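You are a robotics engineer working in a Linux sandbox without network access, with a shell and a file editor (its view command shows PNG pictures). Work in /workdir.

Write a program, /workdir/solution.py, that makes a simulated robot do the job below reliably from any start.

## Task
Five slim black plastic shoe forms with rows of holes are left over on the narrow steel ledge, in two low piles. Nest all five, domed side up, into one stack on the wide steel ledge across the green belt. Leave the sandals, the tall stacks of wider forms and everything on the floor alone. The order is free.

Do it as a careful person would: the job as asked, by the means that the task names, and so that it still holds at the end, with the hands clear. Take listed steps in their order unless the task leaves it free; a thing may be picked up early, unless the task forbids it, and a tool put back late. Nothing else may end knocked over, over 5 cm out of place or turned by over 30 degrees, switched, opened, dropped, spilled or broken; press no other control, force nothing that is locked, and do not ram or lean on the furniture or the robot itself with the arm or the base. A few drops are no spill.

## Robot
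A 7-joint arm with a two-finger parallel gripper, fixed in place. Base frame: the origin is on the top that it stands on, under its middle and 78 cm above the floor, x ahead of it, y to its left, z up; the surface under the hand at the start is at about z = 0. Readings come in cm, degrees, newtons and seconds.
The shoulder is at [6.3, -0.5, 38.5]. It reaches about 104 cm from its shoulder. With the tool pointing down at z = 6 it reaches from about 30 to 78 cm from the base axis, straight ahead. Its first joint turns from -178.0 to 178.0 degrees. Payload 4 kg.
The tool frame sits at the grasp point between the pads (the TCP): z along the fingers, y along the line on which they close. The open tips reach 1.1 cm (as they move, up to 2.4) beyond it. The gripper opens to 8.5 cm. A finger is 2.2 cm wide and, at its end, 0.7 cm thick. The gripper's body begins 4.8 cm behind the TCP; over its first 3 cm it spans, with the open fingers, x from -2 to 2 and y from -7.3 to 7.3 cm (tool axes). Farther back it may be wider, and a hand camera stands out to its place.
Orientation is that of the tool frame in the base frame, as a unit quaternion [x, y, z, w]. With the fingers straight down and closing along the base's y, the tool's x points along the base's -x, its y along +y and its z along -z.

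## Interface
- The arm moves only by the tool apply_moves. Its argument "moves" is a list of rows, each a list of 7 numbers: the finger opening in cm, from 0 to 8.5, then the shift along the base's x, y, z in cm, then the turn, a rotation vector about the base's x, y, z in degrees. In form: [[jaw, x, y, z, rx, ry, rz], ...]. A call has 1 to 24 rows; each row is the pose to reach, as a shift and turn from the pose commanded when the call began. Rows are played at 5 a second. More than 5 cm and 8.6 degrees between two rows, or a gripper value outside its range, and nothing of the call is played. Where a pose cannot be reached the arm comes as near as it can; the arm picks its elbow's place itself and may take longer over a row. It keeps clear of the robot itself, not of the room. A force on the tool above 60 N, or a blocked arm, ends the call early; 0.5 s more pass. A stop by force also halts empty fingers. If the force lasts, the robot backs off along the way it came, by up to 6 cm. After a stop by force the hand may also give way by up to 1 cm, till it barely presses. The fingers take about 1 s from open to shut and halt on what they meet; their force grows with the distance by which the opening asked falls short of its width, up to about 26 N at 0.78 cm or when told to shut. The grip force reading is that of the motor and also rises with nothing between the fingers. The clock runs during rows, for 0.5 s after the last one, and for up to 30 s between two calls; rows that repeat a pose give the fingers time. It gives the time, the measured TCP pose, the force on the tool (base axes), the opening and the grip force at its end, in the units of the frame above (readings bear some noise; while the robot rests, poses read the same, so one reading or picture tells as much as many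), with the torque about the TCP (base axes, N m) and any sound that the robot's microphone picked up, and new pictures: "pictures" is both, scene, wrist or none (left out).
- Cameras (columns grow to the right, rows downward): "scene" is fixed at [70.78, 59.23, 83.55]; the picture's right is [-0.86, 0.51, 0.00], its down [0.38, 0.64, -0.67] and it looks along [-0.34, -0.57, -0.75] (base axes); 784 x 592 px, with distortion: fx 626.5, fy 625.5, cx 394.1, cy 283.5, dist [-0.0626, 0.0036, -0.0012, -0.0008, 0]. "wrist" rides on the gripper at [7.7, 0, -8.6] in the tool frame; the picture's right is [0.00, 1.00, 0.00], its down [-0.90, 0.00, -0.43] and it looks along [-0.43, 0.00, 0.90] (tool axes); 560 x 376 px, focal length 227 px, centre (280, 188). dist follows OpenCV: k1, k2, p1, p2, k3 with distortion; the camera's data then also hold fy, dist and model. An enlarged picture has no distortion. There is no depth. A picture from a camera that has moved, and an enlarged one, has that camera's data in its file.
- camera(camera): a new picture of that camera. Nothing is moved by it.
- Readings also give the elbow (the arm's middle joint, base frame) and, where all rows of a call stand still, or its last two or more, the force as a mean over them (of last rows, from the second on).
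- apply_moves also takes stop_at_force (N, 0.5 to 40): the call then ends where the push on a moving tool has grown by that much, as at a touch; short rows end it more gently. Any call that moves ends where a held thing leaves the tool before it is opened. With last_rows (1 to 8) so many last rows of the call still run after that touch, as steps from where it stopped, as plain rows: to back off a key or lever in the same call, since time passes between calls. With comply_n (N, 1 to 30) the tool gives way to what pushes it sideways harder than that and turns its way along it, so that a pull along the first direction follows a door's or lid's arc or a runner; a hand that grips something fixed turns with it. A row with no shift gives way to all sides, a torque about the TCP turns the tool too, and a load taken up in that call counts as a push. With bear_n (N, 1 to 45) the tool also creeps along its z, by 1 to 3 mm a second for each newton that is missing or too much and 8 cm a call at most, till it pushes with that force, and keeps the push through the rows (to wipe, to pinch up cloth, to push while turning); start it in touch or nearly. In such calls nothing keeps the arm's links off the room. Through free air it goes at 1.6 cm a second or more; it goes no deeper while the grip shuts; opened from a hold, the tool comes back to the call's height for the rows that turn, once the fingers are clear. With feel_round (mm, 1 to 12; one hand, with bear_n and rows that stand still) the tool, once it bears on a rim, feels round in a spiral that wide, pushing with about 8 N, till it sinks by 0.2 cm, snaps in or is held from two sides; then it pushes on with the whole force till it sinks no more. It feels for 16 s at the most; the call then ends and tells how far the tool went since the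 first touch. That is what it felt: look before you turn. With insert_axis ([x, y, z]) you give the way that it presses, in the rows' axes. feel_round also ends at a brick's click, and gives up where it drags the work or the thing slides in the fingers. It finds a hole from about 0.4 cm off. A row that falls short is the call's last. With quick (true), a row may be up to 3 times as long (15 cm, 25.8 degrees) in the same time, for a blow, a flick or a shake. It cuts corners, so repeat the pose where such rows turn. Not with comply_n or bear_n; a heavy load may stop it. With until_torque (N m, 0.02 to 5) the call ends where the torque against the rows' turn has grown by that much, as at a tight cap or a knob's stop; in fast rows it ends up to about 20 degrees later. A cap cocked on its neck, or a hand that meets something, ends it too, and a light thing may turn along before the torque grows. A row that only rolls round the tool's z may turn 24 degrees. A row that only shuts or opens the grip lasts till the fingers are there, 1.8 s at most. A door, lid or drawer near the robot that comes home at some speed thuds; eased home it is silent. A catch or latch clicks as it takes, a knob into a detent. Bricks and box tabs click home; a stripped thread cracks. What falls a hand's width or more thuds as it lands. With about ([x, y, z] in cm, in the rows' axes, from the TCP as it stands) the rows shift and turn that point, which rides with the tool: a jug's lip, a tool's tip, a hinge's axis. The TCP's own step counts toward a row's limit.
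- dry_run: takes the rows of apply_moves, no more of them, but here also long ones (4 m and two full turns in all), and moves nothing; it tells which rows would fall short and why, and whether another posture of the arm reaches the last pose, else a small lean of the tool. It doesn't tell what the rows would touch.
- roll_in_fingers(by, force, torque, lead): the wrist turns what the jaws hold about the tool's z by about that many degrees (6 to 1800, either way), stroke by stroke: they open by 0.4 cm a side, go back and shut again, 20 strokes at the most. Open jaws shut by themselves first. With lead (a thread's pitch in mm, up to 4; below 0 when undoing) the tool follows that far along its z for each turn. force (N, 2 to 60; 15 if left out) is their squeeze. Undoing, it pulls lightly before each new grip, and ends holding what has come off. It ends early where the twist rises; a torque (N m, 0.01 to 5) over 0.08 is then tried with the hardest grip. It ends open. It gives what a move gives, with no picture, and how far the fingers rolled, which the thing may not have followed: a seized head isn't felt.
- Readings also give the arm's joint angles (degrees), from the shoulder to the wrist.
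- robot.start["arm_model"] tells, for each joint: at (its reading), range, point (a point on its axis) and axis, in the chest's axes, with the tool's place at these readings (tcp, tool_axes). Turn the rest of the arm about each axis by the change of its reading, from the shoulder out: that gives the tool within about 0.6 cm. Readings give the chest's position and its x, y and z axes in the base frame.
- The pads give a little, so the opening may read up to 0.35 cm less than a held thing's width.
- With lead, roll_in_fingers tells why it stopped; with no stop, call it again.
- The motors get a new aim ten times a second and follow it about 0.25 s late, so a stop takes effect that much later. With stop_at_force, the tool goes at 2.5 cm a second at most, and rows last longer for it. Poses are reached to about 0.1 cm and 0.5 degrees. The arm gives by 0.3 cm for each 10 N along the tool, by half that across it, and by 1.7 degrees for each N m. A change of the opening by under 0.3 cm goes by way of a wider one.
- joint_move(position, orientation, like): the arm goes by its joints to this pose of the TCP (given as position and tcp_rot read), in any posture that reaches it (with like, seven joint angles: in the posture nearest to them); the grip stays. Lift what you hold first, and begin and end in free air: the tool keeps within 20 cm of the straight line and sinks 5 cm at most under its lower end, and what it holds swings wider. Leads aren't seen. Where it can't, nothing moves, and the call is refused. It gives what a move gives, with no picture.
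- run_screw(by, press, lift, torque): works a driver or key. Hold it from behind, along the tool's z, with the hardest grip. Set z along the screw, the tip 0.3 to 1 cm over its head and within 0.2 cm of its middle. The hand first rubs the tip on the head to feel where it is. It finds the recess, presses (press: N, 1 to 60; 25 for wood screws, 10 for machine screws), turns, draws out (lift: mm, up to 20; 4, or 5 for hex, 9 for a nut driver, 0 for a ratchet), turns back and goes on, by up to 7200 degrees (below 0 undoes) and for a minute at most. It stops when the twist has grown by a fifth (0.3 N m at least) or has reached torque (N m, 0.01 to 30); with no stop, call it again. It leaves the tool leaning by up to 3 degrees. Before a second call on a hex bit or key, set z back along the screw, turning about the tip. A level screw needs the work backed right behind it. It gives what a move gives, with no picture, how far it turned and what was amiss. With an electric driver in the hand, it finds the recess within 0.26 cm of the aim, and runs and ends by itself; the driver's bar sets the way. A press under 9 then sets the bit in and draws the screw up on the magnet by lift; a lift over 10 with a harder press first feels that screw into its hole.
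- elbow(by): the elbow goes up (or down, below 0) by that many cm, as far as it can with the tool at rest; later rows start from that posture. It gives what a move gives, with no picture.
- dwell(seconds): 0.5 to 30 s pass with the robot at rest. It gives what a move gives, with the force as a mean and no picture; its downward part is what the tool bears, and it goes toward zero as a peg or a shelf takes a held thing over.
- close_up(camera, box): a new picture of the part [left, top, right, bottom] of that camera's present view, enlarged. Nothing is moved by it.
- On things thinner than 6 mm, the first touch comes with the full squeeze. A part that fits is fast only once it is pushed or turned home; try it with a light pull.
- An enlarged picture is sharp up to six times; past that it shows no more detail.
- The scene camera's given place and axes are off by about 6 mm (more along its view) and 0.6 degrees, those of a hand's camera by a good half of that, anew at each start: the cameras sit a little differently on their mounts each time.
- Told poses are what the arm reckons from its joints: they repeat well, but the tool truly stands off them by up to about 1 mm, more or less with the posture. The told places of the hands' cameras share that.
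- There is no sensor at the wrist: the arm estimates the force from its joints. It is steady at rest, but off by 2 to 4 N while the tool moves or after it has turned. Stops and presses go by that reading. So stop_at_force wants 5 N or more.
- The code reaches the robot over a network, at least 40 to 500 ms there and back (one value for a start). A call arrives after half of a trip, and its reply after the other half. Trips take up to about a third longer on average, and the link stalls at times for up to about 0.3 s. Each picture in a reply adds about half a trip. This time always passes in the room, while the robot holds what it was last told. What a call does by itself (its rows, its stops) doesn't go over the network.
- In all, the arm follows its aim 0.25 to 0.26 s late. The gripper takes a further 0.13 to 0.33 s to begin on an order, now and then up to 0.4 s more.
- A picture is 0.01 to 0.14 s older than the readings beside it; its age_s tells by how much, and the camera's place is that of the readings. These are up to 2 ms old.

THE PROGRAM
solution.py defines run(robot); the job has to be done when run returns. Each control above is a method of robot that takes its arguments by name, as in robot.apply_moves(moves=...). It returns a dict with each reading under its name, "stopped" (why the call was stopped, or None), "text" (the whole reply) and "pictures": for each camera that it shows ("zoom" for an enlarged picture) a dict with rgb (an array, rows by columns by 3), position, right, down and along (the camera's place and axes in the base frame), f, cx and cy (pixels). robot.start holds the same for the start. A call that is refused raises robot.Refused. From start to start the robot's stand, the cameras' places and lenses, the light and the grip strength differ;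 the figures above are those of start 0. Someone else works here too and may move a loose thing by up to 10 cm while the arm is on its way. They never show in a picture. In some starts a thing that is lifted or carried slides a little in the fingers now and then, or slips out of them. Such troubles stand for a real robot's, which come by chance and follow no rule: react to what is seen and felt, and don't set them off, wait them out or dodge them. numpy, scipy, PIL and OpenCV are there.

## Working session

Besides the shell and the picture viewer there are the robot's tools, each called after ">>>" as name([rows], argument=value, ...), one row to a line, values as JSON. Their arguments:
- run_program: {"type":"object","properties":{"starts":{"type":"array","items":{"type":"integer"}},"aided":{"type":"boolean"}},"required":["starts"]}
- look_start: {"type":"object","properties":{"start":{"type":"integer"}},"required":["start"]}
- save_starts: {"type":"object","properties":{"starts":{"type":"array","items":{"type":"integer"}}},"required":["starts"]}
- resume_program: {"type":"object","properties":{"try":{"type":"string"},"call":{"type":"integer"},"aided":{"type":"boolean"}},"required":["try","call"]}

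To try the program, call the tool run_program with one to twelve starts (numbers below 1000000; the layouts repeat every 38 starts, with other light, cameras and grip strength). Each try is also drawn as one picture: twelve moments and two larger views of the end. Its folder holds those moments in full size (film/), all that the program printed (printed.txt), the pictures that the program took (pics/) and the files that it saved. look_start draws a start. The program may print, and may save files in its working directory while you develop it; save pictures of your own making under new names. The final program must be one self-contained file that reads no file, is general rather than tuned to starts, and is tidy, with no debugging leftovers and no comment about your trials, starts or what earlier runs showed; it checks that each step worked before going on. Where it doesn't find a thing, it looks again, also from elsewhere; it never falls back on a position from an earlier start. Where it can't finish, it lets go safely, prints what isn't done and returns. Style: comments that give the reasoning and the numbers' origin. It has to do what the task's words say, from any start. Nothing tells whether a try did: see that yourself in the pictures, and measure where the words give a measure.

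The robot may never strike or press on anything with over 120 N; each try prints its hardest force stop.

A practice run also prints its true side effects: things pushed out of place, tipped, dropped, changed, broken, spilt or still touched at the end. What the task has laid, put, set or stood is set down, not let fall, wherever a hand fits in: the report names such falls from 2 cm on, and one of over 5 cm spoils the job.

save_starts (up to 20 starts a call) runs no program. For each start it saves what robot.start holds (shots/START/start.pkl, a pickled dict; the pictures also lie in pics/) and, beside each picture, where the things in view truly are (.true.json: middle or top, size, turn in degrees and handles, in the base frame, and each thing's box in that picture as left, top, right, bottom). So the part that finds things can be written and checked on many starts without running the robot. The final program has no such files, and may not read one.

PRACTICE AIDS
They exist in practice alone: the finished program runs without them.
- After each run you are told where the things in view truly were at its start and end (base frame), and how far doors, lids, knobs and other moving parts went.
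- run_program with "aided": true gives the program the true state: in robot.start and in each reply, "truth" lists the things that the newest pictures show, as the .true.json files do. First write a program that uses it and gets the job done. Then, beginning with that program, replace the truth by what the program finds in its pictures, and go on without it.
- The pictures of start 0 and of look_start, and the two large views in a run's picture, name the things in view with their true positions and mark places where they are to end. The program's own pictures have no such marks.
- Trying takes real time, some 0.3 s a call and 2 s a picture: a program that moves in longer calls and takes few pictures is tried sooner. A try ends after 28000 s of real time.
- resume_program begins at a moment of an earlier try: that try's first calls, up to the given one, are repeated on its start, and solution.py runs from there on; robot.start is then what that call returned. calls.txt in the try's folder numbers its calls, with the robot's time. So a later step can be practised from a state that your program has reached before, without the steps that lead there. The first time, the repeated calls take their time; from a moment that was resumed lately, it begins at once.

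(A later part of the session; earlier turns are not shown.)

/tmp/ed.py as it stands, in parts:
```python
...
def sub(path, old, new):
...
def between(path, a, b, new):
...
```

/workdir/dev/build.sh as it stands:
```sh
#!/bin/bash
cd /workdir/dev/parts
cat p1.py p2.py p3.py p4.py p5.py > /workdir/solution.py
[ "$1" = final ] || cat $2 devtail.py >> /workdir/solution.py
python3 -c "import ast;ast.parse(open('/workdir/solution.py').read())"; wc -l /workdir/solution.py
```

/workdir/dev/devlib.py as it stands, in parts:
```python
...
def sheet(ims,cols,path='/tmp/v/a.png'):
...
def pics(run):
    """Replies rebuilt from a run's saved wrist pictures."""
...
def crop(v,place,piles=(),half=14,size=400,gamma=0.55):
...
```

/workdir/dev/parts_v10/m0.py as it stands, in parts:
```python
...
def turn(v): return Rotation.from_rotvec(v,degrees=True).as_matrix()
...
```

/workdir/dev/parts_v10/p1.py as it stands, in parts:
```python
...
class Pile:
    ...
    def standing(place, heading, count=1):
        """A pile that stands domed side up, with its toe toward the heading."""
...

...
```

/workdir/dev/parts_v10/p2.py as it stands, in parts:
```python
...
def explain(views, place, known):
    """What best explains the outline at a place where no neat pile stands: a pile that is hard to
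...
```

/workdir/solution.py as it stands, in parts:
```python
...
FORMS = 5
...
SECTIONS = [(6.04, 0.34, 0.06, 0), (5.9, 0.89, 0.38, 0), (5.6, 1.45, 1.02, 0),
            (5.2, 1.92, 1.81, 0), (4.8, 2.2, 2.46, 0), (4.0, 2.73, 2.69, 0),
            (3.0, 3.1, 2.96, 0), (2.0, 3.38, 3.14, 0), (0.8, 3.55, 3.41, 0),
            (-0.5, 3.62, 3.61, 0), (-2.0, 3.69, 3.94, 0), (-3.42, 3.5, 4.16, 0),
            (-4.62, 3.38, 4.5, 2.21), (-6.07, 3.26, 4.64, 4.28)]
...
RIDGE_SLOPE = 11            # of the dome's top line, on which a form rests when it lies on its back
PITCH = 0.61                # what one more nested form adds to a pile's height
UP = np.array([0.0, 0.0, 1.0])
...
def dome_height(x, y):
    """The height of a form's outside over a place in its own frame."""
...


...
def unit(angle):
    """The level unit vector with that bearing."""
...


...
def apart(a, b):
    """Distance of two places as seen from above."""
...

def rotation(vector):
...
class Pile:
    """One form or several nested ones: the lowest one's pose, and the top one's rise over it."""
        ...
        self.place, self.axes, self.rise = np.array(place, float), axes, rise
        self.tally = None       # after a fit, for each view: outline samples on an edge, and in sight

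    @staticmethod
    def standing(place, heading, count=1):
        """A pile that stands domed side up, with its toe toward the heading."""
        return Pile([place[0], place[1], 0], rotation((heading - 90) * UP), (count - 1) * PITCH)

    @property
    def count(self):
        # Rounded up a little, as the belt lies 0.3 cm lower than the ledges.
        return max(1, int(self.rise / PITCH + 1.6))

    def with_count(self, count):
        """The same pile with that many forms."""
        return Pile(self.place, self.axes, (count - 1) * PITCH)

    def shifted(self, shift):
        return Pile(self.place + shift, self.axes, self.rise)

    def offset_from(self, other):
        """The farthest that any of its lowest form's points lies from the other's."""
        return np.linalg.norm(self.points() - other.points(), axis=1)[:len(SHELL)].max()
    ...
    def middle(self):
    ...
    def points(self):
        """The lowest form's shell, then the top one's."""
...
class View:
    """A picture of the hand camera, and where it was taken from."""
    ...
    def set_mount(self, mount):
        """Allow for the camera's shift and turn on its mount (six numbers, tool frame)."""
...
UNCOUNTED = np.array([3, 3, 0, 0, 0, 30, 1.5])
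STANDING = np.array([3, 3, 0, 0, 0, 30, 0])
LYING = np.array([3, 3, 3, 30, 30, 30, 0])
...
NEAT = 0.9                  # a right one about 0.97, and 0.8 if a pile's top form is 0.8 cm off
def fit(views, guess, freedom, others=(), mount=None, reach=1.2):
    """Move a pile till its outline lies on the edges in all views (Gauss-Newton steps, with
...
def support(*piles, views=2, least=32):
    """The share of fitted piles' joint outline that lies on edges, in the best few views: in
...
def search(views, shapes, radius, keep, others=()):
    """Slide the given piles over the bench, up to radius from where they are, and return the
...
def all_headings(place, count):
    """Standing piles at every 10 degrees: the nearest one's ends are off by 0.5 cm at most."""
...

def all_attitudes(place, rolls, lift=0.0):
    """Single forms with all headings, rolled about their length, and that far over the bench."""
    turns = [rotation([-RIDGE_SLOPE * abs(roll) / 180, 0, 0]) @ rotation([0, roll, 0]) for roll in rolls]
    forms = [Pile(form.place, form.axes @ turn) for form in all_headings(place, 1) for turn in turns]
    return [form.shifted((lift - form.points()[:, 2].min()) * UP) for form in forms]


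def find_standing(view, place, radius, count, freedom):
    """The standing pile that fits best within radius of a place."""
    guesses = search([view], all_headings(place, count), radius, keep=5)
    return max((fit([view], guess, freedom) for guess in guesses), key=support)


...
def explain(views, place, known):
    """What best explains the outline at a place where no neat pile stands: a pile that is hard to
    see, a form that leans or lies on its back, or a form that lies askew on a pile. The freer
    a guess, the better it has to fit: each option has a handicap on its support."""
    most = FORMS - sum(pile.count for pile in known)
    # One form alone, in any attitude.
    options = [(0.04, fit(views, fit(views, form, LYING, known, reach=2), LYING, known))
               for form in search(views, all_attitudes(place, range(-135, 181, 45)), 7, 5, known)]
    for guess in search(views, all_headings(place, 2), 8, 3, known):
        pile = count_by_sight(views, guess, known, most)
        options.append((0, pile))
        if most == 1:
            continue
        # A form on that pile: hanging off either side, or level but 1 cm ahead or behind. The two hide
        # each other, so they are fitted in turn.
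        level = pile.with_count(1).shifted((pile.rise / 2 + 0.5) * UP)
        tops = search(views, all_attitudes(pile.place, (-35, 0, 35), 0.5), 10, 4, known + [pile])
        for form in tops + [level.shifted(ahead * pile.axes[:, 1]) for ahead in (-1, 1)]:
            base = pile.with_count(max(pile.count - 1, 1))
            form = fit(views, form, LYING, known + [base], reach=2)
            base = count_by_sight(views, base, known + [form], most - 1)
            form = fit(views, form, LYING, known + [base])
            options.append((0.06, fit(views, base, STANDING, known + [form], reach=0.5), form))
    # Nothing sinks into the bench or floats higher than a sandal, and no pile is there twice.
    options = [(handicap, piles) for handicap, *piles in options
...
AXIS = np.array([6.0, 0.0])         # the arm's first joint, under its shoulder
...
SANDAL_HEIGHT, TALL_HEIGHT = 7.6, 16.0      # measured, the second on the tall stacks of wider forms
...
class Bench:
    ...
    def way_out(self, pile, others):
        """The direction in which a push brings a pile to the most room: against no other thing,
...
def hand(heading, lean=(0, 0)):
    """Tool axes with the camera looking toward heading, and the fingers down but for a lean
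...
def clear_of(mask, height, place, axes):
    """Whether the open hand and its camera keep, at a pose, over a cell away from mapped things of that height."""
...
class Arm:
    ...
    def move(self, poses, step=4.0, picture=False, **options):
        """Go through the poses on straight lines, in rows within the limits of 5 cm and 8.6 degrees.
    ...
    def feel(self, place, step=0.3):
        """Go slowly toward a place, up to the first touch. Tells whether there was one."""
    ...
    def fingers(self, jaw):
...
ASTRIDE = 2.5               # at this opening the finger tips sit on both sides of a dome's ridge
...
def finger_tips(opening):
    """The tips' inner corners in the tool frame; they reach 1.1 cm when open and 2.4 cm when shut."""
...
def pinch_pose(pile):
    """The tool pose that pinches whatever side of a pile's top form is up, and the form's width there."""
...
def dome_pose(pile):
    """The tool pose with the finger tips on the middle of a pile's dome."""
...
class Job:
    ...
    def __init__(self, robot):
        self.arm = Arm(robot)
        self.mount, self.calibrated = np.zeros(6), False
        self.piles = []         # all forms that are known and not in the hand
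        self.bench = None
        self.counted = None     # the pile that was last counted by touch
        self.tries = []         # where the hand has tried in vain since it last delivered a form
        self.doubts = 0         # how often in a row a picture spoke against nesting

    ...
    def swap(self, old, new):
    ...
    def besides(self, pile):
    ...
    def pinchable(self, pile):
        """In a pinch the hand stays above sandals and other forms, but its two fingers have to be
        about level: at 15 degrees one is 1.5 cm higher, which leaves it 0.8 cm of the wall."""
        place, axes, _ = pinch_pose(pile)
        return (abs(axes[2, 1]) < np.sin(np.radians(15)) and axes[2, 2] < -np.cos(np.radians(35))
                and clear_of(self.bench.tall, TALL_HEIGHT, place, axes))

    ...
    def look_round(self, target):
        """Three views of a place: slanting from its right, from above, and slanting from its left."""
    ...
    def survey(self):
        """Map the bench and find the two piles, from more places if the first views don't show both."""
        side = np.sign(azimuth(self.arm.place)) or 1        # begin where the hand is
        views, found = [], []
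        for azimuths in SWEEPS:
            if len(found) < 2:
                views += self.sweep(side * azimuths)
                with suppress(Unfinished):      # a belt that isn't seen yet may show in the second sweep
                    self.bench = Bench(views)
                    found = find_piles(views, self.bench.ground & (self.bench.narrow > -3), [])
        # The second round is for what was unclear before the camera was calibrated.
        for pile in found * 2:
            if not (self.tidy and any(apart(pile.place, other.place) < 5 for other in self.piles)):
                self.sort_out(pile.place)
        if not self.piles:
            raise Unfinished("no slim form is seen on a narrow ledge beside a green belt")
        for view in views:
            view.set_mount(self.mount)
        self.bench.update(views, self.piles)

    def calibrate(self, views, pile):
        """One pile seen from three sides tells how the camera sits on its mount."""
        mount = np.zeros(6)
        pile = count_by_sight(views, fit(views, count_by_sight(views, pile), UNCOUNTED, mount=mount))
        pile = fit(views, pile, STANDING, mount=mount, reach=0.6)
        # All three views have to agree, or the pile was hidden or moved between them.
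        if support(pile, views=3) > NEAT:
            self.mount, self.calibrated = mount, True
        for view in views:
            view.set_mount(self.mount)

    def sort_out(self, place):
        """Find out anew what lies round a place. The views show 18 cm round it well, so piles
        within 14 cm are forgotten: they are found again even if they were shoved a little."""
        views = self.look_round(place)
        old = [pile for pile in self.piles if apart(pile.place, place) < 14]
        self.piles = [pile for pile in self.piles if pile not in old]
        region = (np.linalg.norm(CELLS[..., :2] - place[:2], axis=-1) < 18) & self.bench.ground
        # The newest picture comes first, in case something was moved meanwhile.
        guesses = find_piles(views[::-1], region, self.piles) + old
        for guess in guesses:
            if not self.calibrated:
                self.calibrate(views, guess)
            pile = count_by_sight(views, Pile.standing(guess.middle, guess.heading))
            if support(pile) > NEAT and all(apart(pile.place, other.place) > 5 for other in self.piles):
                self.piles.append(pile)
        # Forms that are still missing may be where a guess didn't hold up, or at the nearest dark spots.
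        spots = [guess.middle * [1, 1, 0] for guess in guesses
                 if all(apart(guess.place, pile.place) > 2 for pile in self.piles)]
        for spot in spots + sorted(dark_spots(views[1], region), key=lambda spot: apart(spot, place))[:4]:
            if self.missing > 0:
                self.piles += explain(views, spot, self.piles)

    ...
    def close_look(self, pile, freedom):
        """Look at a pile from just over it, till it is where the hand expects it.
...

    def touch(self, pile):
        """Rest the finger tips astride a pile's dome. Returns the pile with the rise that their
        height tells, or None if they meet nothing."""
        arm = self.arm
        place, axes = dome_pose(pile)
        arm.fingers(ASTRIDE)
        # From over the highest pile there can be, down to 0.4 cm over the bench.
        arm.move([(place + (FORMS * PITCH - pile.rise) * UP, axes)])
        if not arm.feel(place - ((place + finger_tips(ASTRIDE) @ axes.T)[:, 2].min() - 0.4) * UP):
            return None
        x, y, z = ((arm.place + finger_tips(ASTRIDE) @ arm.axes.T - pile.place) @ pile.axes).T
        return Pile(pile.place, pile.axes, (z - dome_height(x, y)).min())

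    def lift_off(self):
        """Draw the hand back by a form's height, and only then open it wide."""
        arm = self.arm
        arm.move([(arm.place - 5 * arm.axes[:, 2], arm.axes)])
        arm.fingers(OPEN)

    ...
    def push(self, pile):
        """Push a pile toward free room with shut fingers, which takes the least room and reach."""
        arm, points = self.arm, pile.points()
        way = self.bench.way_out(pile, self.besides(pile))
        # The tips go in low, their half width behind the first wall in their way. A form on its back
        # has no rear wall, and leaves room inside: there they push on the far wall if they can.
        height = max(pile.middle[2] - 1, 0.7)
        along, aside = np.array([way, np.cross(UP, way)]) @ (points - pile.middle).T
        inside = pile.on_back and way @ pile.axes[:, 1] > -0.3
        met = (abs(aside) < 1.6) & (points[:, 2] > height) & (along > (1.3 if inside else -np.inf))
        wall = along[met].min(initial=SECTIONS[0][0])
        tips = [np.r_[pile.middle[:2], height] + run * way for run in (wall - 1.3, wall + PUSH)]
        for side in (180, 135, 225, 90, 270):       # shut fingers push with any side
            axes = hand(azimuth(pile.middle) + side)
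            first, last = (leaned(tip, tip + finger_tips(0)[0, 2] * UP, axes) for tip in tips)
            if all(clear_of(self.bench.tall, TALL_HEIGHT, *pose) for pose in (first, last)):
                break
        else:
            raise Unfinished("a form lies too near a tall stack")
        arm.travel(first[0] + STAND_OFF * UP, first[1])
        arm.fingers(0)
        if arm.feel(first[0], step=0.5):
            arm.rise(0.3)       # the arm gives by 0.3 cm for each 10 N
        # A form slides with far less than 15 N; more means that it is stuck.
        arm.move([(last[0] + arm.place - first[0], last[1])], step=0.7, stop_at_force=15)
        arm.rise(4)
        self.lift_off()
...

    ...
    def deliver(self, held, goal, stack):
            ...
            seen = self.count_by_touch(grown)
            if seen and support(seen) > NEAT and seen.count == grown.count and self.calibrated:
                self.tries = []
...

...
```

```bash
cd /workdir; sed -n 278,296p dev/parts/p5.py; cat dev/devlib.py dev/t13.py dev/t14.py dev/t12.py; cat /tmp/ed.py; cat dev/parts/devtail.py dev/parts/x5.py; ls; ls runs 2>/dev/null | tail -30
```

```text
        arm = self.arm
        arm.move([(arm.place - 5 * arm.axes[:, 2], arm.axes)])
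        arm.fingers(OPEN)

    def count_by_touch(self, pile):
        """A pile's height tells its count more surely than any picture. Returns it counted and
        seen once more, or None."""
        pile = self.close_look(pile, UNCOUNTED)
        # Far out, a hand that leans by over 25 degrees would shove the pile toward the bench's rim.
        if pile is None or self.arm.axes[2, 2] > -np.cos(np.radians(25)):
            return pile
        felt = self.touch(pile)
        self.lift_off()
        if felt is None or felt.count > FORMS:
            return None
        self.counted = self.close_look(self.swap(pile, pile.with_count(felt.count)), STANDING)
        return self.counted

    def push(self, pile):
import pickle,time
for n in ('p1','p2','p3'):
    try: exec(open(f'/workdir/dev/parts/{n}.py').read())
    except FileNotFoundError: pass
np.set_printoptions(precision=2,suppress=True,linewidth=170)
def draw(view,piles,scale=1,gamma=0.6):
    im=(255*(view.rgb[...,::-1]/255.)**gamma).astype(np.uint8).copy()
    im[view.clear==0]=(im[view.clear==0]*0.7+[60,0,0]).astype('u1')
    im=cv2.resize(im,None,fx=scale,fy=scale,interpolation=cv2.INTER_CUBIC)
    for p in piles:
        h=cv2.convexHull(view.project(p.points())[0]); cv2.polylines(im,[np.int32(((h+.5)*scale-.5)*16)],True,(0,0,255),1,cv2.LINE_AA,4)
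    return im
def sheet(ims,cols,path='/tmp/v/a.png'):
    while len(ims)%cols: ims.append(np.zeros_like(ims[0]))
    cv2.imwrite(path,np.vstack([np.hstack(ims[i:i+cols]) for i in range(0,len(ims),cols)]))
def slim(r): return [t for t in r['truth'] if t['name'].startswith('slim')]
def err(p,r):
    T=[t for t in slim(r) if apart(t['centre'],p.place)<5]
    if not T: return 'none'
    c=np.mean([t['centre'] for t in T],0); d=p.axes.T@(p.place-c)
    return 'dx %.2f dy %.2f dyaw %.1f n %.2f sup %.2f'%(d[0],d[1],wrap(p.heading-90-T[0]['yaw']),p.rise/PITCH+1,support(p))
def drawmap(b,piles=(),ways=(),pts=(),k=3):
    im=np.zeros(RADIUS.shape+(3,),'u1')+30
    im[b.top>0]=(170,170,170); im[b.wide>0]=(210,210,210); im[b.belt>0]=(90,130,90); im[~b.seen]//=2
    im[b.busy]=(0,200,230); im[b.sandals]=(255,120,0); im[b.tall]=(0,0,160)
    for p in piles: im[footprint(p)]=(0,0,0)
    im=cv2.resize(im,None,fx=k,fy=k,interpolation=cv2.INTER_NEAREST)
    px=lambda q:(int((q[1]+110.5)*k),int((q[0]+105.5)*k))
    for w in ways:
        for q in w: cv2.circle(im,px(q),1,(0,255,0) if q[2]<LOW+.1 else (255,0,255),-1)
    for q in pts: cv2.circle(im,px(q),4,(0,0,255),-1)
    return im[::-1,::-1][:135*k,15*k:-15*k].copy()
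def load(run):
    rec=pickle.load(open(f'/workdir/runs/{run}/rec.pkl','rb'))
    for _,_,r in rec:
        for p in r['pictures'].values(): p['rgb']=cv2.imdecode(p['rgb'],1)
    return rec
def truepiles(r):
    T=sorted(slim(r),key=lambda t:t['centre'][2]); G=[]
    for t in T:
        for g in G:
            if apart(g[0]['centre'],t['centre'])<3: g.append(t); break
        else: G.append([t])
    return G
import json,glob
from PIL import Image
def pics(run):
    """Replies rebuilt from a run's saved wrist pictures."""
    out=[]
    for f in sorted(glob.glob(f'/workdir/runs/{run}/pics/*_wrist.json'),key=lambda f:int(f.split('/')[-1].split('_')[0])):
        p=json.load(open(f)); p['rgb']=np.array(Image.open(f[:-4]+'png').convert('RGB'))
        r,d,a=(np.array(p[k]) for k in ('right','down','along')); s,c=np.sin(np.radians(25.5)),np.cos(np.radians(25.5))
        T=np.c_[-c*d-s*a,r,-s*d+c*a]; q=Rotation.from_matrix(T)
        out.append(dict(pictures={'wrist':p},tcp_rot=q.as_quat(),position=np.array(p['position'])-q.as_matrix()@[7.7,0,-8.6],name=f.split('/')[-1][:3]))
    return out
def crop(v,place,piles=(),half=14,size=400,gamma=0.55):
    px,d=v.project(np.array([place[0],place[1],2.])); h=int(half*v.focal/d); k=size/(2*h)
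    im=(255*(v.rgb[...,::-1]/255.)**gamma).astype('u1')
    im=cv2.resize(cv2.getRectSubPix(im,(2*h,2*h),(float(px[0]),float(px[1]))),(size,size),interpolation=cv2.INTER_CUBIC)
    for p in piles:
        o=cv2.convexHull(v.project(p.points())[0]); cv2.polylines(im,[np.int32((((o-px+h-0.5)+.5)*k-.5)*16)],True,(0,0,255),1,cv2.LINE_AA,4)
    return im
import sys; sys.path.insert(0,'dev')
from devlib import *
R=pics('030_start115')
A=Pile.standing((56.6,57.3),2,2); B=Pile.standing((42.6,40.55),-57,3)
for sl,P in ((slice(6,9),B),(slice(9,12),A)):
    views=[View(r,np.zeros(6)) for r in R[sl]]
    region=(np.linalg.norm(CELLS[...,:2]-P.place[:2],axis=-1)<18)
    G=find_piles(views[::-1],region,[])
    for g in G:
        print('guess',g.place,g.heading,g.rise/PITCH+1,support(g))
        mount=np.zeros(6)
        for v in views: v.set_mount(mount)
        p=count_by_sight(views,g); print('  count',p.count,p.tally.tolist())
        p=fit(views,p,UNCOUNTED,mount=mount); print('  free',p.place,p.heading,p.rise/PITCH+1,mount,p.tally.tolist())
        p=count_by_sight(views,p); print('  count',p.count,p.tally.tolist())
        p=fit(views,p,STANDING,mount=mount,reach=0.6); print('  last',p.place,p.heading,mount,p.tally.tolist(),support(p,views=3))
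        for v in views: v.set_mount(np.zeros(6))
    mount=np.zeros(6); p=P
    for k in range(3):
        p=fit(views,p,STANDING,mount=mount,reach=1.2); print('  true count',p.place,p.heading,mount,p.tally.tolist(),support(p,views=3))
import sys; sys.path.insert(0,'dev')
from devlib import *
from scipy.spatial import ConvexHull
H=ConvexHull(SHELL)
for com in ([0,-0.5,2.2],[0,-0.8,2.4],[0,0,2.3]):
    com=np.array(com); out=set()
    for s,e in zip(H.simplices,H.equations):
        n=e[:3]; d=-(n@com+e[3]); foot=com+d*n; A=SHELL[s]
        w=np.linalg.lstsq(np.r_[A.T,[[1,1,1]]],np.r_[foot,1],rcond=None)[0]
        if w.min()>-0.02: out.add((round(np.degrees(np.arccos(-n[2]))),round(np.degrees(np.arcsin(-n[1]))),round(abs(np.degrees(np.arcsin(n[0])))),round(d,1)))
    print(com,'(tilt, toe up, roll, height)',sorted(out))
R=pics('030_start116'); P=np.array([66.1,-6.4,2])
V=[(r['name'],View(r,np.zeros(6))) for r in R if int(r['name'])>195 and apart(r['position'],P)<16 and 20<r['position'][2]<25]
print([n for n,v in V]); sheet([crop(v,P,half=10,size=330) for n,v in V[:3]],3)
"""Offline sort_out on the collected untidy scenes."""
import sys,re,glob,os; sys.path.insert(0,'dev')
from devlib import *
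from multiprocessing import Pool
for n in ('p4','p5'): exec(open(f'/workdir/dev/parts/{n}.py').read())
cv2.setNumThreads(1)
def P(s):
    x,y,z,h,t,n=map(float,re.match(r'([-\d.]+),([-\d.]+),([-\d.]+) h([-\d]+) t([-\d]+) n([-\d.]+)',s).groups()); return Pile.standing((x,y),h,n)
def tilt(p): return np.degrees(np.arccos(np.clip(p.axes[2,2],-1,1)))
def d(p): return 'P(%.1f,%.1f,%.1f h%.0f t%.0f n%d s%.2f)'%(*p.middle,p.heading,tilt(p),p.count,support(p) if p.tally is not None else 0)
def dec(r): return dict(r,pictures={k:dict(p,rgb=cv2.imdecode(p['rgb'],1)) for k,p in r['pictures'].items()})
class B: ground=FRONT&(RADIUS>25)&(RADIUS<98)
def one(f):
    c=pickle.load(open(f,'rb')); mount,place,T=c['mount'],c['place'],c['T']
    job=Job.__new__(Job); job.mount=mount; job.calibrated=True; job.bench=B
    views=[View(dec(r),mount) for r in c['replies']]
    job.piles=[P(s) for s in c['prev'].split('|')[-1].split('P(')[1:]]
    job.piles=[p for p in job.piles if apart(p.place,place)<14]
    near=lambda p:min(apart(p.middle,t['centre']) for t in T)<4 or apart(p.place,place)<15
    far=FORMS-len(T); Job.missing=property(lambda s:FORMS-far-sum(p.count for p in s.piles if near(p)))
    job.look_round=lambda place:views
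    t0=time.time(); job.sort_out(place); got=[p for p in job.piles if near(p)]
    ok=sum(p.count for p in got)==len(T) and all(any(apart(p.middle,t['centre'])<1.0 and abs(tilt(p)-t['tilt'])<10 for p in got) for t in T)
    return ok,'%s %s %.0fs %s | %s'%(os.path.basename(f)[:-4],'OK ' if ok else 'BAD',time.time()-t0,' '.join(map(d,got)),' '.join('(%.1f,%.1f,%.1f h%.0f t%.0f)'%(*t['centre'],wrap(t['yaw']+90),t['tilt']) for t in T))
if __name__=='__main__':
    F=sorted(f for f in glob.glob('dev/odd/*.pkl') if len(sys.argv)<2 or any(a in f for a in sys.argv[1:]))
    R=Pool(2).map(one,F,1)
    for ok,s in R:
        if not ok or len(sys.argv)>1: print(s[:260])
    print(sum(ok for ok,_ in R),'of',len(R), 'max time',max(int(s.split()[2][:-1]) for _,s in R))
import re
def sub(path, old, new):
    s = open(path).read(); assert s.count(old) == 1, (path, s.count(old), old[:60]); open(path, 'w').write(s.replace(old, new))
def between(path, a, b, new):
    s = open(path).read(); i = s.index(a); j = s.index(b, i); open(path, 'w').write(s[:i] + new + s[j:])


# ---- development only
import pickle, traceback, time
_LOG = []; _REC = []
def _slim(r): return [t for t in r.get('truth') or [] if t['name'].startswith('slim')]
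def _d(p):
    if isinstance(p, Pile): return 'P(%.1f,%.1f,%.1f h%.0f t%.0f n%.2f s%.2f)' % (*p.place, p.heading, np.degrees(np.arccos(np.clip(p.axes[2,2],-1,1))), p.rise/PITCH+1, support(p) if p.tally is not None else 0)
    if isinstance(p, (list, tuple)): return '[' + ' '.join(_d(q) for q in p) + ']'
    if isinstance(p, np.ndarray): return str(p.round(1).tolist()) if p.size < 7 else 'arr'
    if isinstance(p, View): return 'view'
    return str(p)
class _Proxy:
    def __init__(s, robot): s.r = robot; s.start = robot.start; s.Refused = robot.Refused; s.n = 0
    def __getattr__(s, name):
        def call(**k):
            r = getattr(s.r, name)(**k); s.n += 1
            q = dict(r); q['pictures'] = {c: dict(p, rgb=cv2.imencode('.png', p['rgb'])[1]) for c, p in (r.get('pictures') or {}).items()}
            _REC.append((name, k, q))
            if 'position' in r:
                _LOG.append('      #%d %s%s t%.1f p%s w%.2f f%s J7 %.0f el%s %s%s %s' % (s.n, name[:5], len(k.get('moves', [])), r['clock'], r['position'], r['gripper_width'], r['contact_force'], r['joint angles'][6], np.round(r['elbow']).tolist(), 'PIC ' if r.get('pictures') else '', (r['stopped'] or '')[:70],
                    ' '.join('(%.1f,%.1f,%.1f y%.0f t%.0f)' % (*t['centre'], t['yaw'], t['tilt']) for t in _slim(r)) if r.get('pictures') else ''))
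            return r
        return call
def _trace(name):
    f = getattr(Job, name)
    def g(self, *a, **k):
        _LOG.append('> %s %s' % (name, _d(a)))
        out = f(self, *a, **k)
        _LOG.append('< %s %s | %s' % (name, _d(out), _d(self.piles)) + (' mount ' + str(self.mount.round(2)) if name == 'calibrate' else ''))
        _COUNT[name] = _COUNT.get(name, 0) + 1
        return out
    setattr(Job, name, g)
_COUNT = {}
for _n in [n for n, f in vars(Job).items() if callable(f) and n not in ('__init__', 'look', 'look_at', 'look_round', 'sweep', 'swap', 'work', 'besides', 'in_hand', 'grippable', 'pinchable', 'tries_at', 'taken_from', 'report', 'next_move', 'lower', 'lift_off')]: _trace(_n)
_run = run
def run(robot):
    p = _Proxy(robot)
    try: _run(p)
    except Exception: _LOG.append(traceback.format_exc()); print(traceback.format_exc()[-500:])
    print('calls', p.n, {k: v for k, v in _COUNT.items() if k in ('pick', 'sort_out', 'pinch', 'push', 'turn_over', 'account_for_all')}, 'lost', sum('left the tool' in (r.get('stopped') or '') for _, _, r in _REC))
    open('log.txt', 'w').write('\n'.join(_LOG) + '\n'); pickle.dump(_REC, open('rec.pkl', 'wb')); pickle.dump(robot.start, open('start.pkl', 'wb'))

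# dev: drop carried forms on purpose, on or right beside a pile or the stack
import zlib
_move = Arm.move; _carry = Job.carry; _lined = Job.lined_up; _S = dict(on=False, n=0, m=0, rng=None)
def _drop(arm):
    rng = _S['rng']
    _move(arm, [(arm.place + rng.uniform(0.5, 1.5) * UP, rotation(rng.normal(0, 1, 3) * [6, 6, 18]) @ arm.axes)])
    arm.fingers(OPEN); _LOG.append('DROPPED'); return False
def _carry2(self, held, goal):
    if _S['rng'] is None: _S['rng'] = np.random.default_rng(zlib.crc32(self.arm.robot.start['pictures']['wrist']['rgb'].tobytes()))
    _S['on'] = _S['n'] < 3 and any(apart(p.place, self.arm.place) < 3 and self.bench.narrow[cell_of(p.place)] > -5 for p in self.piles)
    return _carry(self, held, goal)
def _move2(self, poses, *a, **k):
    if _S['on']:
        _S['on'] = False; _S['n'] += 1; rng = _S['rng']
        _move(self, poses[:1], *a, **k)
        _move(self, [(self.place + np.r_[rng.uniform(1.5, 5.5) * unit(bearing(poses[min(3, len(poses) - 1)][0] - self.place) + rng.normal(0, 50)), 0], self.axes)])
        return _drop(self)
    return _move(self, poses, *a, **k)
def _lined2(self, held, stack):
    if _S['m'] < 1 and _S['rng'].random() < 0.35:
        _S['m'] += 1; rng = _S['rng']; arm = self.arm
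        arm.rise(2.5); _move(arm, [(arm.place + stack.axes @ [rng.normal(0, 2), -rng.uniform(2, 9), 0], arm.axes)])
        return _drop(arm)
    return _lined(self, held, stack)
Job.carry = _carry2; Arm.move = _move2; Job.lined_up = _lined2
dev
pics
runs
shots
solution.py
start0
024_start56
025_start57
025_start58
025_start59
025_start60
025_start61
026_start58
027_start58
028_start100
028_start101
028_start102
028_start103
028_start104
028_start105
029_start106
029_start107
029_start108
029_start109
029_start110
029_start111
029_start112
029_start113
030_start114
030_start115
030_start116
030_start117
030_start118
030_start119
030_start120
030_start121
```

```bash
cd /workdir; python3 dev/t13.py; cat runs/030_start115/printed.txt | head -30; ls runs/030_start115 runs/028_start100; head -30 runs/030_start115/calls.txt | cut -c1-200
```

```text
guess [42.98 40.72  0.  ] -56.925468002916915 2.2908879532878315 0.975
  count 2 [[30, 80], [52, 80], [29, 80]]
  free [42.58 40.56  0.  ] -56.88824781651705 2.3845098628644417 [ 0.18 -0.27 -0.24  0.12  0.15  0.1 ] [[78, 80], [78, 80], [79, 80]]
  count 2 [[66, 80], [78, 80], [77, 80]]
  last [42.6  40.57  0.  ] -56.87540601749713 [ 0.09 -0.27 -0.01  0.12  0.24  0.09] [[76, 80], [78, 80], [79, 80]] 0.9708333333333332
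  true count [42.56 40.54  0.  ] -56.94014976789886 [ 0.32 -0.26 -0.65  0.12  0.04  0.09] [[76, 80], [78, 80], [80, 80]] 0.975
  true count [42.56 40.54  0.  ] -56.941250544159054 [ 0.32 -0.26 -0.65  0.12  0.04  0.09] [[76, 80], [78, 80], [80, 80]] 0.975
  true count [42.56 40.54  0.  ] -56.942544359450366 [ 0.32 -0.26 -0.65  0.12  0.04  0.09] [[76, 80], [78, 80], [80, 80]] 0.975
guess [56.9  57.42  0.  ] 1.7942077921365633 1.5177129807522256 0.9875
  count 1 [[18, 80], [48, 80], [41, 80]]
  free [56.57 57.34  0.  ] 1.846754463726664 1.7793827524370749 [ 0.24 -0.25 -0.51  0.08  0.14  0.07] [[79, 80], [80, 80], [80, 80]]
  count 2 [[79, 80], [80, 80], [78, 80]]
  last [56.55 57.33  0.  ] 1.9637529528432303 [ 0.3  -0.26 -0.7   0.07  0.1   0.09] [[79, 80], [80, 80], [80, 80]] 0.9958333333333332
  true count [56.55 57.33  0.  ] 1.9573682880840562 [ 0.3  -0.26 -0.7   0.07  0.1   0.09] [[79, 80], [80, 80], [80, 80]] 0.9958333333333332
  true count [56.55 57.33  0.  ] 1.9624923837903594 [ 0.3  -0.26 -0.7   0.07  0.09  0.09] [[79, 80], [80, 80], [80, 80]] 0.9958333333333332
  true count [56.55 57.33  0.  ] 1.958030951807414 [ 0.3  -0.26 -0.7   0.07  0.1   0.09] [[79, 80], [80, 80], [80, 80]] 0.9958333333333332
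A form can't be gripped as it lies, and is moved aside first.
A form can't be gripped as it lies, and is moved aside first.
A form slipped out of the fingers.
The stack needs a second look.
A form can't be gripped as it lies, and is moved aside first.
A form can't be gripped as it lies, and is moved aside first.
A form can't be gripped as it lies, and is moved aside first.
A form slipped out of the fingers.
A form can't be gripped as it lies, and is moved aside first.
A form slipped out of the fingers.
A form can't be gripped as it lies, and is moved aside first.
A form can't be gripped as it lies, and is moved aside first.
A form can't be gripped as it lies, and is moved aside first.
A form can't be gripped as it lies, and is moved aside first.
A form can't be gripped as it lies, and is moved aside first.
A form can't be gripped as it lies, and is moved aside first.
A form can't be gripped as it lies, and is moved aside first.
A form can't be gripped as it lies, and is moved aside first.
A form can't be gripped as it lies, and is moved aside first.
A form can't be gripped as it lies, and is moved aside first.
A form can't be gripped as it lies, and is moved aside first.
A form can't be gripped as it lies, and is moved aside first.
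A form can't be gripped as it lies, and is moved aside first.
A form can't be gripped as it lies, and is moved aside first.
A form can't be gripped as it lies, and is moved aside first.
A form can't be gripped as it lies, and is moved aside first.
A form can't be gripped as it lies, and is moved aside first.
A form slipped out of the fingers.
A form can't be gripped as it lies, and is moved aside first.
Not done: 1 of 5 forms are nested on the wide ledge, 1 can't be found, and others are left at: [[32.0, 25.0], [39.0, 40.0], [52.0, 52.0]].
runs/028_start100:
calls.txt
film
film.png
pics
printed.txt
solution.py

runs/030_start115:
calls.txt
film
film.png
pics
printed.txt
solution.py
1 5.1 s apply_moves
2 8.4 s apply_moves
3 11.7 s apply_moves
4 15.1 s apply_moves
5 18.4 s apply_moves
6 25.5 s apply_moves
7 27.4 s apply_moves
8 31.7 s apply_moves
9 36.0 s apply_moves
10 70.1 s apply_moves
11 72.3 s apply_moves
12 76.4 s apply_moves
13 80.5 s apply_moves
14 114.1 s apply_moves
15 116.7 s apply_moves
16 117.8 s apply_moves
17 120.5 s apply_moves
18 121.7 s apply_moves
19 124.1 s apply_moves
20 125.2 s apply_moves
21 130.8 s apply_moves
22 133.0 s apply_moves
23 137.3 s apply_moves
24 141.6 s apply_moves
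25 169.8 s apply_moves
26 172.5 s apply_moves
27 173.5 s apply_moves
28 176.5 s apply_moves
29 177.7 s apply_moves
30 180.1 s apply_moves
```

```bash
cd /workdir; cat > /tmp/e1.py <<'EOF'
import sys; sys.path.insert(0,'/tmp')
from ed import *
p1,p2,p5=('/workdir/dev/parts/p%d.py'%k for k in (1,2,5))
# ---- rear-standing attitude
sub(p1,'''PITCH = 0.61 ''','''REAR_SLOPE = 58             # of its slanted rear, on which it can also stand, with the toe in the air
PITCH = 0.61 ''')
sub(p1,'''    @property
    def heading(self):''','''    @property
    def on_rear(self):
        return self.axes[2, 1] > np.sin(np.radians(REAR_SLOPE - 15))

    @property
    def heading(self):''')
between(p2,'def all_attitudes','def find_standing','''def all_attitudes(place, attitudes, lift=0.0):
    """Single forms with all headings, each with the toe raised and rolled about its length by the
    given pairs of angles, and that far over the bench."""
    turns = [rotation([toe, 0, 0]) @ rotation([0, roll, 0]) for toe, roll in attitudes]
    forms = [Pile(form.place, form.axes @ turn) for form in all_headings(place, 1) for turn in turns]
    return [form.shifted((lift - form.points()[:, 2].min()) * UP) for form in forms]


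''')
sub(p2,'''    see, a form that leans or lies on its back, or a form that lies askew on a pile. The freer
    a guess, the better it has to fit: each option has a handicap on its support."""''','''    see, a form that leans or lies on its back or rear, or a form that lies askew on a pile. The
    freer a guess, the better it has to fit: each option has a handicap on its support."""''')
sub(p2,'''    options = [(0.04, fit(views, fit(views, form, LYING, known, reach=2), LYING, known))
               for form in search(views, all_attitudes(place, range(-135, 181, 45)), 7, 5, known)]''','''    attitudes = [(-RIDGE_SLOPE * abs(roll) / 180, roll) for roll in range(-135, 181, 45)] + [(REAR_SLOPE, 0)]
    options = [(0.04, fit(views, fit(views, form, LYING, known, reach=2), LYING, known))
               for form in search(views, all_attitudes(place, attitudes), 7, 5, known)]''')
sub(p2,'''all_attitudes(pile.place, (-35, 0, 35), 0.5)''','''all_attitudes(pile.place, [(0, -35), (0, 0), (0, 35)], 0.5)''')
sub(p5,'''        way = self.bench.way_out(pile, self.besides(pile))
        # The tips go in low, their half width behind the first wall in their way. A form on its back
        # has no rear wall, and leaves room inside: there they push on the far wall if they can.
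        height = max(pile.middle[2] - 1, 0.7)
''','''        way, height = self.bench.way_out(pile, self.besides(pile)), max(pile.middle[2] - 1, 0.7)
        if pile.on_rear:
            # It barely balances: a nudge from behind tips it onto its rim, and so under the tips.
            way, height = np.r_[unit(pile.heading), 0], SECTIONS[-1][2] + 0.7
        # The tips go in their half width behind the first wall in their way. A form on its back
        # has no rear wall, and leaves room inside: there they push on the far wall if they can.
''')
sub(p5,'''        about level: at 15 degrees one is 1.5 cm higher, which leaves it 0.8 cm of the wall."""
        place, axes, _ = pinch_pose(pile)
        return (abs(axes[2, 1]) < np.sin(np.radians(15)) and axes[2, 2] < -np.cos(np.radians(35))
                and clear_of(self.bench.tall, TALL_HEIGHT, place, axes))''','''        about level: at 15 degrees one is 1.5 cm higher, which leaves it 0.8 cm of the wall. A toe
        that stands in the air would meet the gripper's body."""
        place, axes, _ = pinch_pose(pile)
        return (abs(axes[2, 1]) < np.sin(np.radians(15)) and axes[2, 2] < -np.cos(np.radians(35))
                and not pile.on_rear and clear_of(self.bench.tall, TALL_HEIGHT, place, axes))''')
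# ---- calibration by touch
sub(p5,'''        self.mount, self.calibrated = np.zeros(6), False
''','''        self.mount = np.zeros(6)        # how the hand camera sits off its told place
''')
sub(p5,'''        # The second round is for what was unclear before the camera was calibrated.
        for pile in found * 2:
''','''        # The nearer pile is the easier one to touch. A pile that is moved meanwhile needs a second turn.
        for pile in sorted(found, key=lambda pile: apart(pile.place, AXIS)) * 2:
            if self.calibrate(pile.place):
                break
        for pile in found:
''')
between(p5,'    def calibrate(','    def sort_out(','''    def calibrate(self, place):
        """One pile seen from three sides tells how the camera sits on its mount. A pile with one form
        less looks just like a camera that sits 0.6 cm farther back, so the count is taken by touch.
        Tells whether it worked."""
        self.piles, mount = [], self.mount.copy()
        views = self.look_round(place)
        pile = fit(views, find_standing(views[1], place, 12, 2, UNCOUNTED), UNCOUNTED, mount=mount)
        # All three views have to agree, or the pile was hidden or moved between them.
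        if support(pile, views=3) < NEAT:
            return False
        self.mount = mount
        seen = self.close_look(pile, UNCOUNTED)
        felt = self.touch(seen) if seen and self.can_touch and apart(seen.place, pile.place) < 1 else None
        self.piles = [fit(views, pile.with_count(felt.count), STANDING, mount=self.mount)] if felt else []
        return felt is not None

''')
sub(p5,'''            if not self.calibrated:
                self.calibrate(views, guess)
''','')
sub(p5,''' and seen.count == grown.count and self.calibrated:''',''' and seen.count == grown.count:''')
between(p5,'    def touch(self','    def lift_off','''    def touch(self, pile):
        """Rest the finger tips astride the dome of the pile under the hand. Returns the pile with the
        count that their height tells, or None if they meet no such pile."""
        arm = self.arm
        place, axes = dome_pose(pile)
        arm.fingers(ASTRIDE)
        # From over the highest pile there can be, down to 0.4 cm over the bench.
        arm.move([(place + (FORMS * PITCH - pile.rise) * UP, axes)])
        met = arm.feel(place - ((place + finger_tips(ASTRIDE) @ axes.T)[:, 2].min() - 0.4) * UP)
        x, y, z = ((arm.place + finger_tips(ASTRIDE) @ arm.axes.T - pile.place) @ pile.axes).T
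        self.lift_off()
        count = Pile(pile.place, pile.axes, (z - dome_height(x, y)).min()).count
        return pile.with_count(count) if met and count <= FORMS else None

''')
between(p5,'''        # Far out, a hand that leans by over 25''','''    def push(''','''        if pile is None or not self.can_touch:
            return pile
        felt = self.touch(pile)
        self.counted = felt and self.close_look(self.swap(pile, felt), STANDING)
        return self.counted

''')
sub(p5,'''    @property
    def mishap(self):''','''    @property
    def can_touch(self):
        # Far out, a hand that leans by over 25 degrees would shove a pile toward the bench's rim.
        return self.arm.axes[2, 2] < -np.cos(np.radians(25))

    @property
    def mishap(self):''')
EOF
python3 /tmp/e1.py; dev/build.sh dev; grep -n calibrated solution.py
cat > dev/t15.py <<'EOF'
"""Offline: the free fit of calibrate on both piles of past unaided runs."""
import sys; sys.path.insert(0,'dev')
from devlib import *
from multiprocessing import Pool
cv2.setNumThreads(1)
def one(run):
    R=pics(run); out=run
    for sl in (slice(6,9),slice(9,12)):
        views=[View(r,np.zeros(6)) for r in R[sl]]
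        v=views[1]; place=v.origin+v.axes[2]*(2-v.origin[2])/v.axes[2,2]
        mount=np.zeros(6)
        p=fit(views,find_standing(v,place*[1,1,0],12,2,UNCOUNTED),UNCOUNTED,mount=mount)
        out+='\n   R%.0f n%.2f s%.2f %s'%(apart(p.place,AXIS),p.rise/PITCH+1,support(p,views=3),mount)
        for n in (2,3):
            m=mount.copy()
            for v in views: v.set_mount(m)
            q=fit(views,p.with_count(n),STANDING,mount=m); out+=' | %d: z%.2f s%.2f'%(n,m[2],support(q,views=3))
    return out
runs=[r.split('/')[-1] for r in sorted(glob.glob('runs/02[89]_*')+glob.glob('runs/030_*'))]
for s in Pool(2).map(one,runs,1): print(s)
EOF
time python3 dev/t15.py
```

```text
1442 /workdir/solution.py
028_start100
   R57 n2.02 s0.99 [-0.07 -0.21 -0.35  0.11 -0.09  0.11] | 2: z-0.34 s0.99 | 3: z-1.15 s0.91
   R68 n2.72 s1.00 [-0.12 -0.21 -0.05  0.06 -0.05  0.11] | 2: z0.55 s0.96 | 3: z-0.26 s0.99
028_start101
   R55 n3.03 s0.98 [-0.13  0.12  0.37 -0.02  0.   -0.05] | 2: z1.03 s0.93 | 3: z0.39 s0.98
   R77 n2.26 s1.00 [-0.08  0.11  0.15 -0.13  0.02 -0.01] | 2: z0.37 s1.00 | 3: z-0.47 s1.00
028_start102
   R60 n1.94 s0.99 [ 0.13  0.1  -0.32 -0.01  0.06 -0.07] | 2: z-0.37 s0.99 | 3: z-1.15 s0.79
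   R72 n2.77 s1.00 [ 0.04  0.08 -0.11 -0.09  0.06 -0.  ] | 2: z0.50 s0.97 | 3: z-0.30 s1.00
028_start103
   R57 n2.27 s1.00 [-0.24 -0.22 -0.25  0.26 -0.21  0.06] | 2: z-0.02 s1.00 | 3: z-0.85 s0.99
   R68 n3.13 s1.00 [-0.29 -0.27 -0.07  0.13 -0.21  0.11] | 2: z0.79 s0.95 | 3: z0.03 s1.00
028_start104
   R55 n2.85 s0.97 [ 0.08 -0.41  0.16  0.37  0.1   0.11] | 2: z0.72 s0.96 | 3: z0.06 s0.97
   R76 n2.04 s1.00 [ 0.09 -0.41  0.02  0.27  0.13  0.14] | 2: z0.05 s1.00 | 3: z-0.77 s0.97
028_start105
   R59 n2.12 s0.99 [ 0.03  0.29 -0.14 -0.2   0.   -0.11] | 2: z-0.04 s0.99 | 3: z-0.84 s0.93
   R72 n2.98 s1.00 [-0.01  0.28  0.02 -0.28 -0.02 -0.08] | 2: z0.80 s0.98 | 3: z0.01 s1.00
029_start106
   R57 n2.15 s0.99 [-0.33  0.26  0.06 -0.24 -0.14 -0.08] | 2: z0.19 s0.99 | 3: z-0.64 s0.92
   R68 n3.04 s0.99 [-0.37  0.25  0.2  -0.3  -0.16 -0.07] | 2: z1.02 s0.97 | 3: z0.22 s0.99
029_start107
   R55 n2.92 s1.00 [-0.01  0.01  0.1  -0.04 -0.01  0.01] | 2: z0.69 s0.93 | 3: z0.05 s0.99
   R77 n2.06 s1.00 [-0.   -0.01 -0.01 -0.1  -0.02  0.01] | 2: z0.04 s1.00 | 3: z-0.80 s0.98
029_start108
   R59 n2.09 s0.97 [ 0.11 -0.11 -0.34  0.07  0.01  0.04] | 2: z-0.26 s0.97 | 3: z-1.04 s0.92
   R72 n2.75 s1.00 [ 0.01 -0.12 -0.01  0.04  0.06  0.03] | 2: z0.58 s0.96 | 3: z-0.20 s0.99
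029_start109
   R55 n2.92 s0.98 [-0.2  -0.16  0.22  0.17 -0.05  0.06] | 2: z0.83 s0.95 | 3: z0.17 s0.99
   R76 n2.10 s1.00 [-0.19 -0.16  0.1   0.09 -0.09  0.05] | 2: z0.19 s1.00 | 3: z-0.69 s0.98
029_start110
   R60 n2.09 s1.00 [-0.12 -0.13  0.09  0.09 -0.05  0.01] | 2: z0.17 s1.00 | 3: z-0.69 s0.87
   R72 n3.05 s1.00 [-0.13 -0.16  0.17 -0.   -0.06  0.06] | 2: z1.00 s0.98 | 3: z0.21 s1.00
029_start111
   R55 n2.91 s0.98 [ 0.08  0.13  0.24  0.02  0.09 -0.07] | 2: z0.85 s0.95 | 3: z0.19 s0.98
   R76 n2.02 s1.00 [ 0.07  0.1   0.19 -0.1   0.09 -0.03] | 2: z0.21 s1.00 | 3: z-0.65 s0.96
029_start112
   R59 n2.14 s1.00 [-0.18 -0.07 -0.31  0.04 -0.15  0.01] | 2: z-0.19 s1.00 | 3: z-1.02 s0.96
   R72 n2.98 s1.00 [-0.24 -0.08 -0.17 -0.01 -0.15  0.03] | 2: z0.60 s0.97 | 3: z-0.19 s1.00
029_start113
   R60 n1.00 s0.82 [-0.07 -0.17  0.35  0.02  0.07  0.07] | 2: z-0.57 s0.98 | 3: z-1.32 s0.91
   R72 n2.67 s1.00 [-0.01 -0.12 -0.23  0.04 -0.03  0.04] | 2: z0.30 s0.98 | 3: z-0.52 s1.00
030_start114
   R68 n3.05 s1.00 [-0.2   0.1  -0.09 -0.14 -0.17 -0.01] | 2: z0.75 s0.96 | 3: z-0.04 s1.00
   R57 n2.12 s1.00 [-0.18  0.11 -0.22 -0.05 -0.18 -0.04] | 2: z-0.11 s1.00 | 3: z-0.95 s0.97
030_start115
   R55 n2.38 s0.97 [ 0.18 -0.27 -0.24  0.12  0.15  0.1 ] | 2: z-0.00 s0.97 | 3: z-0.65 s0.97
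   R76 n1.78 s1.00 [ 0.24 -0.25 -0.51  0.08  0.14  0.07] | 2: z-0.70 s1.00 | 3: z-1.43 s0.94
030_start116
   R60 n2.10 s1.00 [ 0.29 -0.24 -0.28  0.17  0.12  0.07] | 2: z-0.19 s1.00 | 3: z-1.00 s0.95
   R72 n2.96 s1.00 [ 0.23 -0.23 -0.08  0.11  0.12  0.09] | 2: z0.68 s0.97 | 3: z-0.12 s1.00
030_start117
   R68 n2.97 s1.00 [ 0.02 -0.03  0.15 -0.1   0.08  0.04] | 2: z0.93 s0.97 | 3: z0.12 s1.00
   R57 n2.11 s0.99 [ 0.06  0.02 -0.02  0.    0.06 -0.01] | 2: z0.08 s0.99 | 3: z-0.76 s0.93
030_start118
   R55 n2.72 s0.96 [ 0.15  0.03 -0.35  0.01  0.11 -0.03] | 2: z0.11 s0.93 | 3: z-0.55 s0.97
   R76 n1.77 s1.00 [ 0.17  0.04 -0.41 -0.1   0.12 -0.02] | 2: z-0.60 s1.00 | 3: z-1.35 s0.93
030_start119
   R59 n2.07 s0.99 [-0.07 -0.21 -0.1   0.06 -0.04  0.09] | 2: z-0.03 s0.99 | 3: z-0.87 s0.92
   R72 n2.90 s1.00 [-0.08 -0.21  0.05  0.02 -0.05  0.11] | 2: z0.76 s0.95 | 3: z-0.03 s1.00
030_start120
   R68 n2.80 s0.99 [ 0.28 -0.04 -0.03 -0.09  0.23  0.06] | 2: z0.64 s0.97 | 3: z-0.19 s0.99
   R57 n2.05 s0.98 [ 0.38 -0.03 -0.3   0.04  0.24 -0.  ] | 2: z-0.26 s0.98 | 3: z-1.05 s0.91
030_start121
   R55 n2.84 s0.97 [-0.15  0.34  0.28 -0.16  0.03 -0.11] | 2: z0.83 s0.95 | 3: z0.17 s0.97
   R76 n2.09 s1.00 [-0.12  0.35  0.1  -0.21  0.   -0.09] | 2: z0.18 s1.00 | 3: z-0.67 s0.95
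real	0m17.441s
user	0m24.723s
sys	0m4.109s
```

```bash
cd /workdir; sed -i 's/find_standing(v,place\*\[1,1,0\],12,2,UNCOUNTED),UNCOUNTED/find_standing(v,place*[1,1,0],12,2,UNCOUNTED).with_count(3),UNCOUNTED/' dev/t15.py; python3 dev/t15.py | cut -c1-20 | paste - - - ; cat > dev/t16.py <<'EOF'
import sys; sys.path.insert(0,'dev')
from devlib import *
R=pics('030_start116'); P=np.array([66.1,-6.4,0]); mount=np.array([0.26,-0.24,-0.15,0.14,0.12,0.08])
for k,r in enumerate(R):
    if int(r['name'])>180 and apart(r['position'],P)<30 : print(k,r['name'],r['position'])
for first in (212,):
    V=[View(r,mount) for r in R if first<=int(r['name'])<first+3]
    for spot in (P,P+[3,2,0]):
        t=time.time(); G=explain(V,spot,[Pile.standing((30,30),0,4)])
        print([(g.middle,g.heading,np.degrees(np.arcsin(g.axes[2,1])),g.on_rear,support(g),g.points()[:,2].min()) for g in G],time.time()-t)
    sheet([crop(v,P,G,half=10,size=330) for v in V],3)
EOF
python3 dev/t16.py
```

```text
028_start100	   R57 n2.02 s0.99 [	   R68 n2.72 s1.00 [
028_start101	   R55 n3.02 s0.98 [	   R77 n2.26 s1.00 [
028_start102	   R60 n1.94 s0.99 [	   R72 n2.78 s1.00 [
028_start103	   R57 n2.27 s1.00 [	   R68 n3.13 s1.00 [
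028_start104	   R55 n2.85 s0.97 [	   R76 n2.05 s1.00 [
028_start105	   R59 n2.12 s0.99 [	   R72 n2.98 s1.00 [
029_start106	   R57 n2.16 s0.99 [	   R68 n3.04 s0.99 [
029_start107	   R55 n2.92 s1.00 [	   R77 n2.06 s1.00 [
029_start108	   R59 n2.10 s0.97 [	   R72 n2.74 s1.00 [
029_start109	   R55 n2.92 s0.98 [	   R76 n2.11 s1.00 [
029_start110	   R60 n2.09 s1.00 [	   R72 n3.04 s1.00 [
029_start111	   R55 n2.91 s0.98 [	   R76 n2.02 s1.00 [
029_start112	   R59 n2.15 s1.00 [	   R72 n2.98 s1.00 [
029_start113	   R60 n2.00 s0.98 [	   R72 n2.67 s1.00 [
030_start114	   R68 n3.06 s1.00 [	   R57 n2.13 s1.00 [
030_start115	   R55 n2.40 s0.98 [	   R76 n1.80 s1.00 [
030_start116	   R60 n2.11 s1.00 [	   R72 n2.96 s1.00 [
030_start117	   R68 n2.97 s1.00 [	   R57 n2.11 s0.99 [
030_start118	   R55 n2.72 s0.97 [	   R76 n1.78 s1.00 [
030_start119	   R59 n2.08 s0.99 [	   R72 n2.90 s1.00 [
030_start120	   R68 n2.80 s0.99 [	   R57 n2.05 s0.98 [
030_start121	   R55 n2.84 s0.97 [	   R76 n2.10 s1.00 [
53 193 [ 60.35 -14.32  35.87]
54 194 [ 63.5  -15.22  10.81]
55 201 [ 63.48 -15.25  10.76]
56 212 [ 69.03 -16.79  21.96]
57 213 [70.46 -5.88 23.18]
58 214 [70.97  5.   21.94]
63 225 [55.9  -0.05 48.02]
64 226 [ 65.89 -27.94  48.02]
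67 230 [ 70.37 -14.34  47.98]
68 231 [54.77 10.75 48.  ]
70 233 [75.8  -3.02 22.07]
71 234 [75.42  8.01 23.12]
72 235 [73.26 18.71 21.96]
73 238 [62.97 -5.93 21.97]
74 239 [62.36  4.97 23.12]
75 240 [61.04 15.82 22.01]
76 243 [ 64.86 -16.96  22.02]
77 244 [66.45 -6.11 23.12]
78 245 [67.19  4.84 22.03]
79 247 [79.13  6.7  22.  ]
80 248 [79.39 18.01 23.15]
82 252 [82.52 -9.14 22.01]
83 253 [86.26  1.93 23.2 ]
84 254 [82.03 12.76 21.93]
85 256 [52.83  1.42 21.95]
86 257 [50.39 11.97 23.17]
88 261 [ 62.68 -29.51  22.04]
89 262 [ 66.46 -19.13  23.14]
90 263 [69.25 -8.71 21.96]
91 266 [ 47.46 -20.75  22.04]
92 267 [ 50.48 -10.15  23.13]
93 268 [52.4   0.6  21.98]
94 270 [62.41 19.3  21.93]
97 275 [74.39 22.41 21.96]
100 279 [90.73  0.82 22.06]
103 284 [53.22 13.32 21.97]
[(array([66.12, -6.46,  4.27]), -161.67747035002526, np.float64(57.83608902202086), np.True_, np.float64(0.98125), np.float64(0.12139747445801374))] 2.5630760192871094
[(array([66.12, -6.46,  4.27]), -161.68668083646904, np.float64(57.83709633958564), np.True_, np.float64(0.98125), np.float64(0.12192499679379498))] 2.2815287113189697
```

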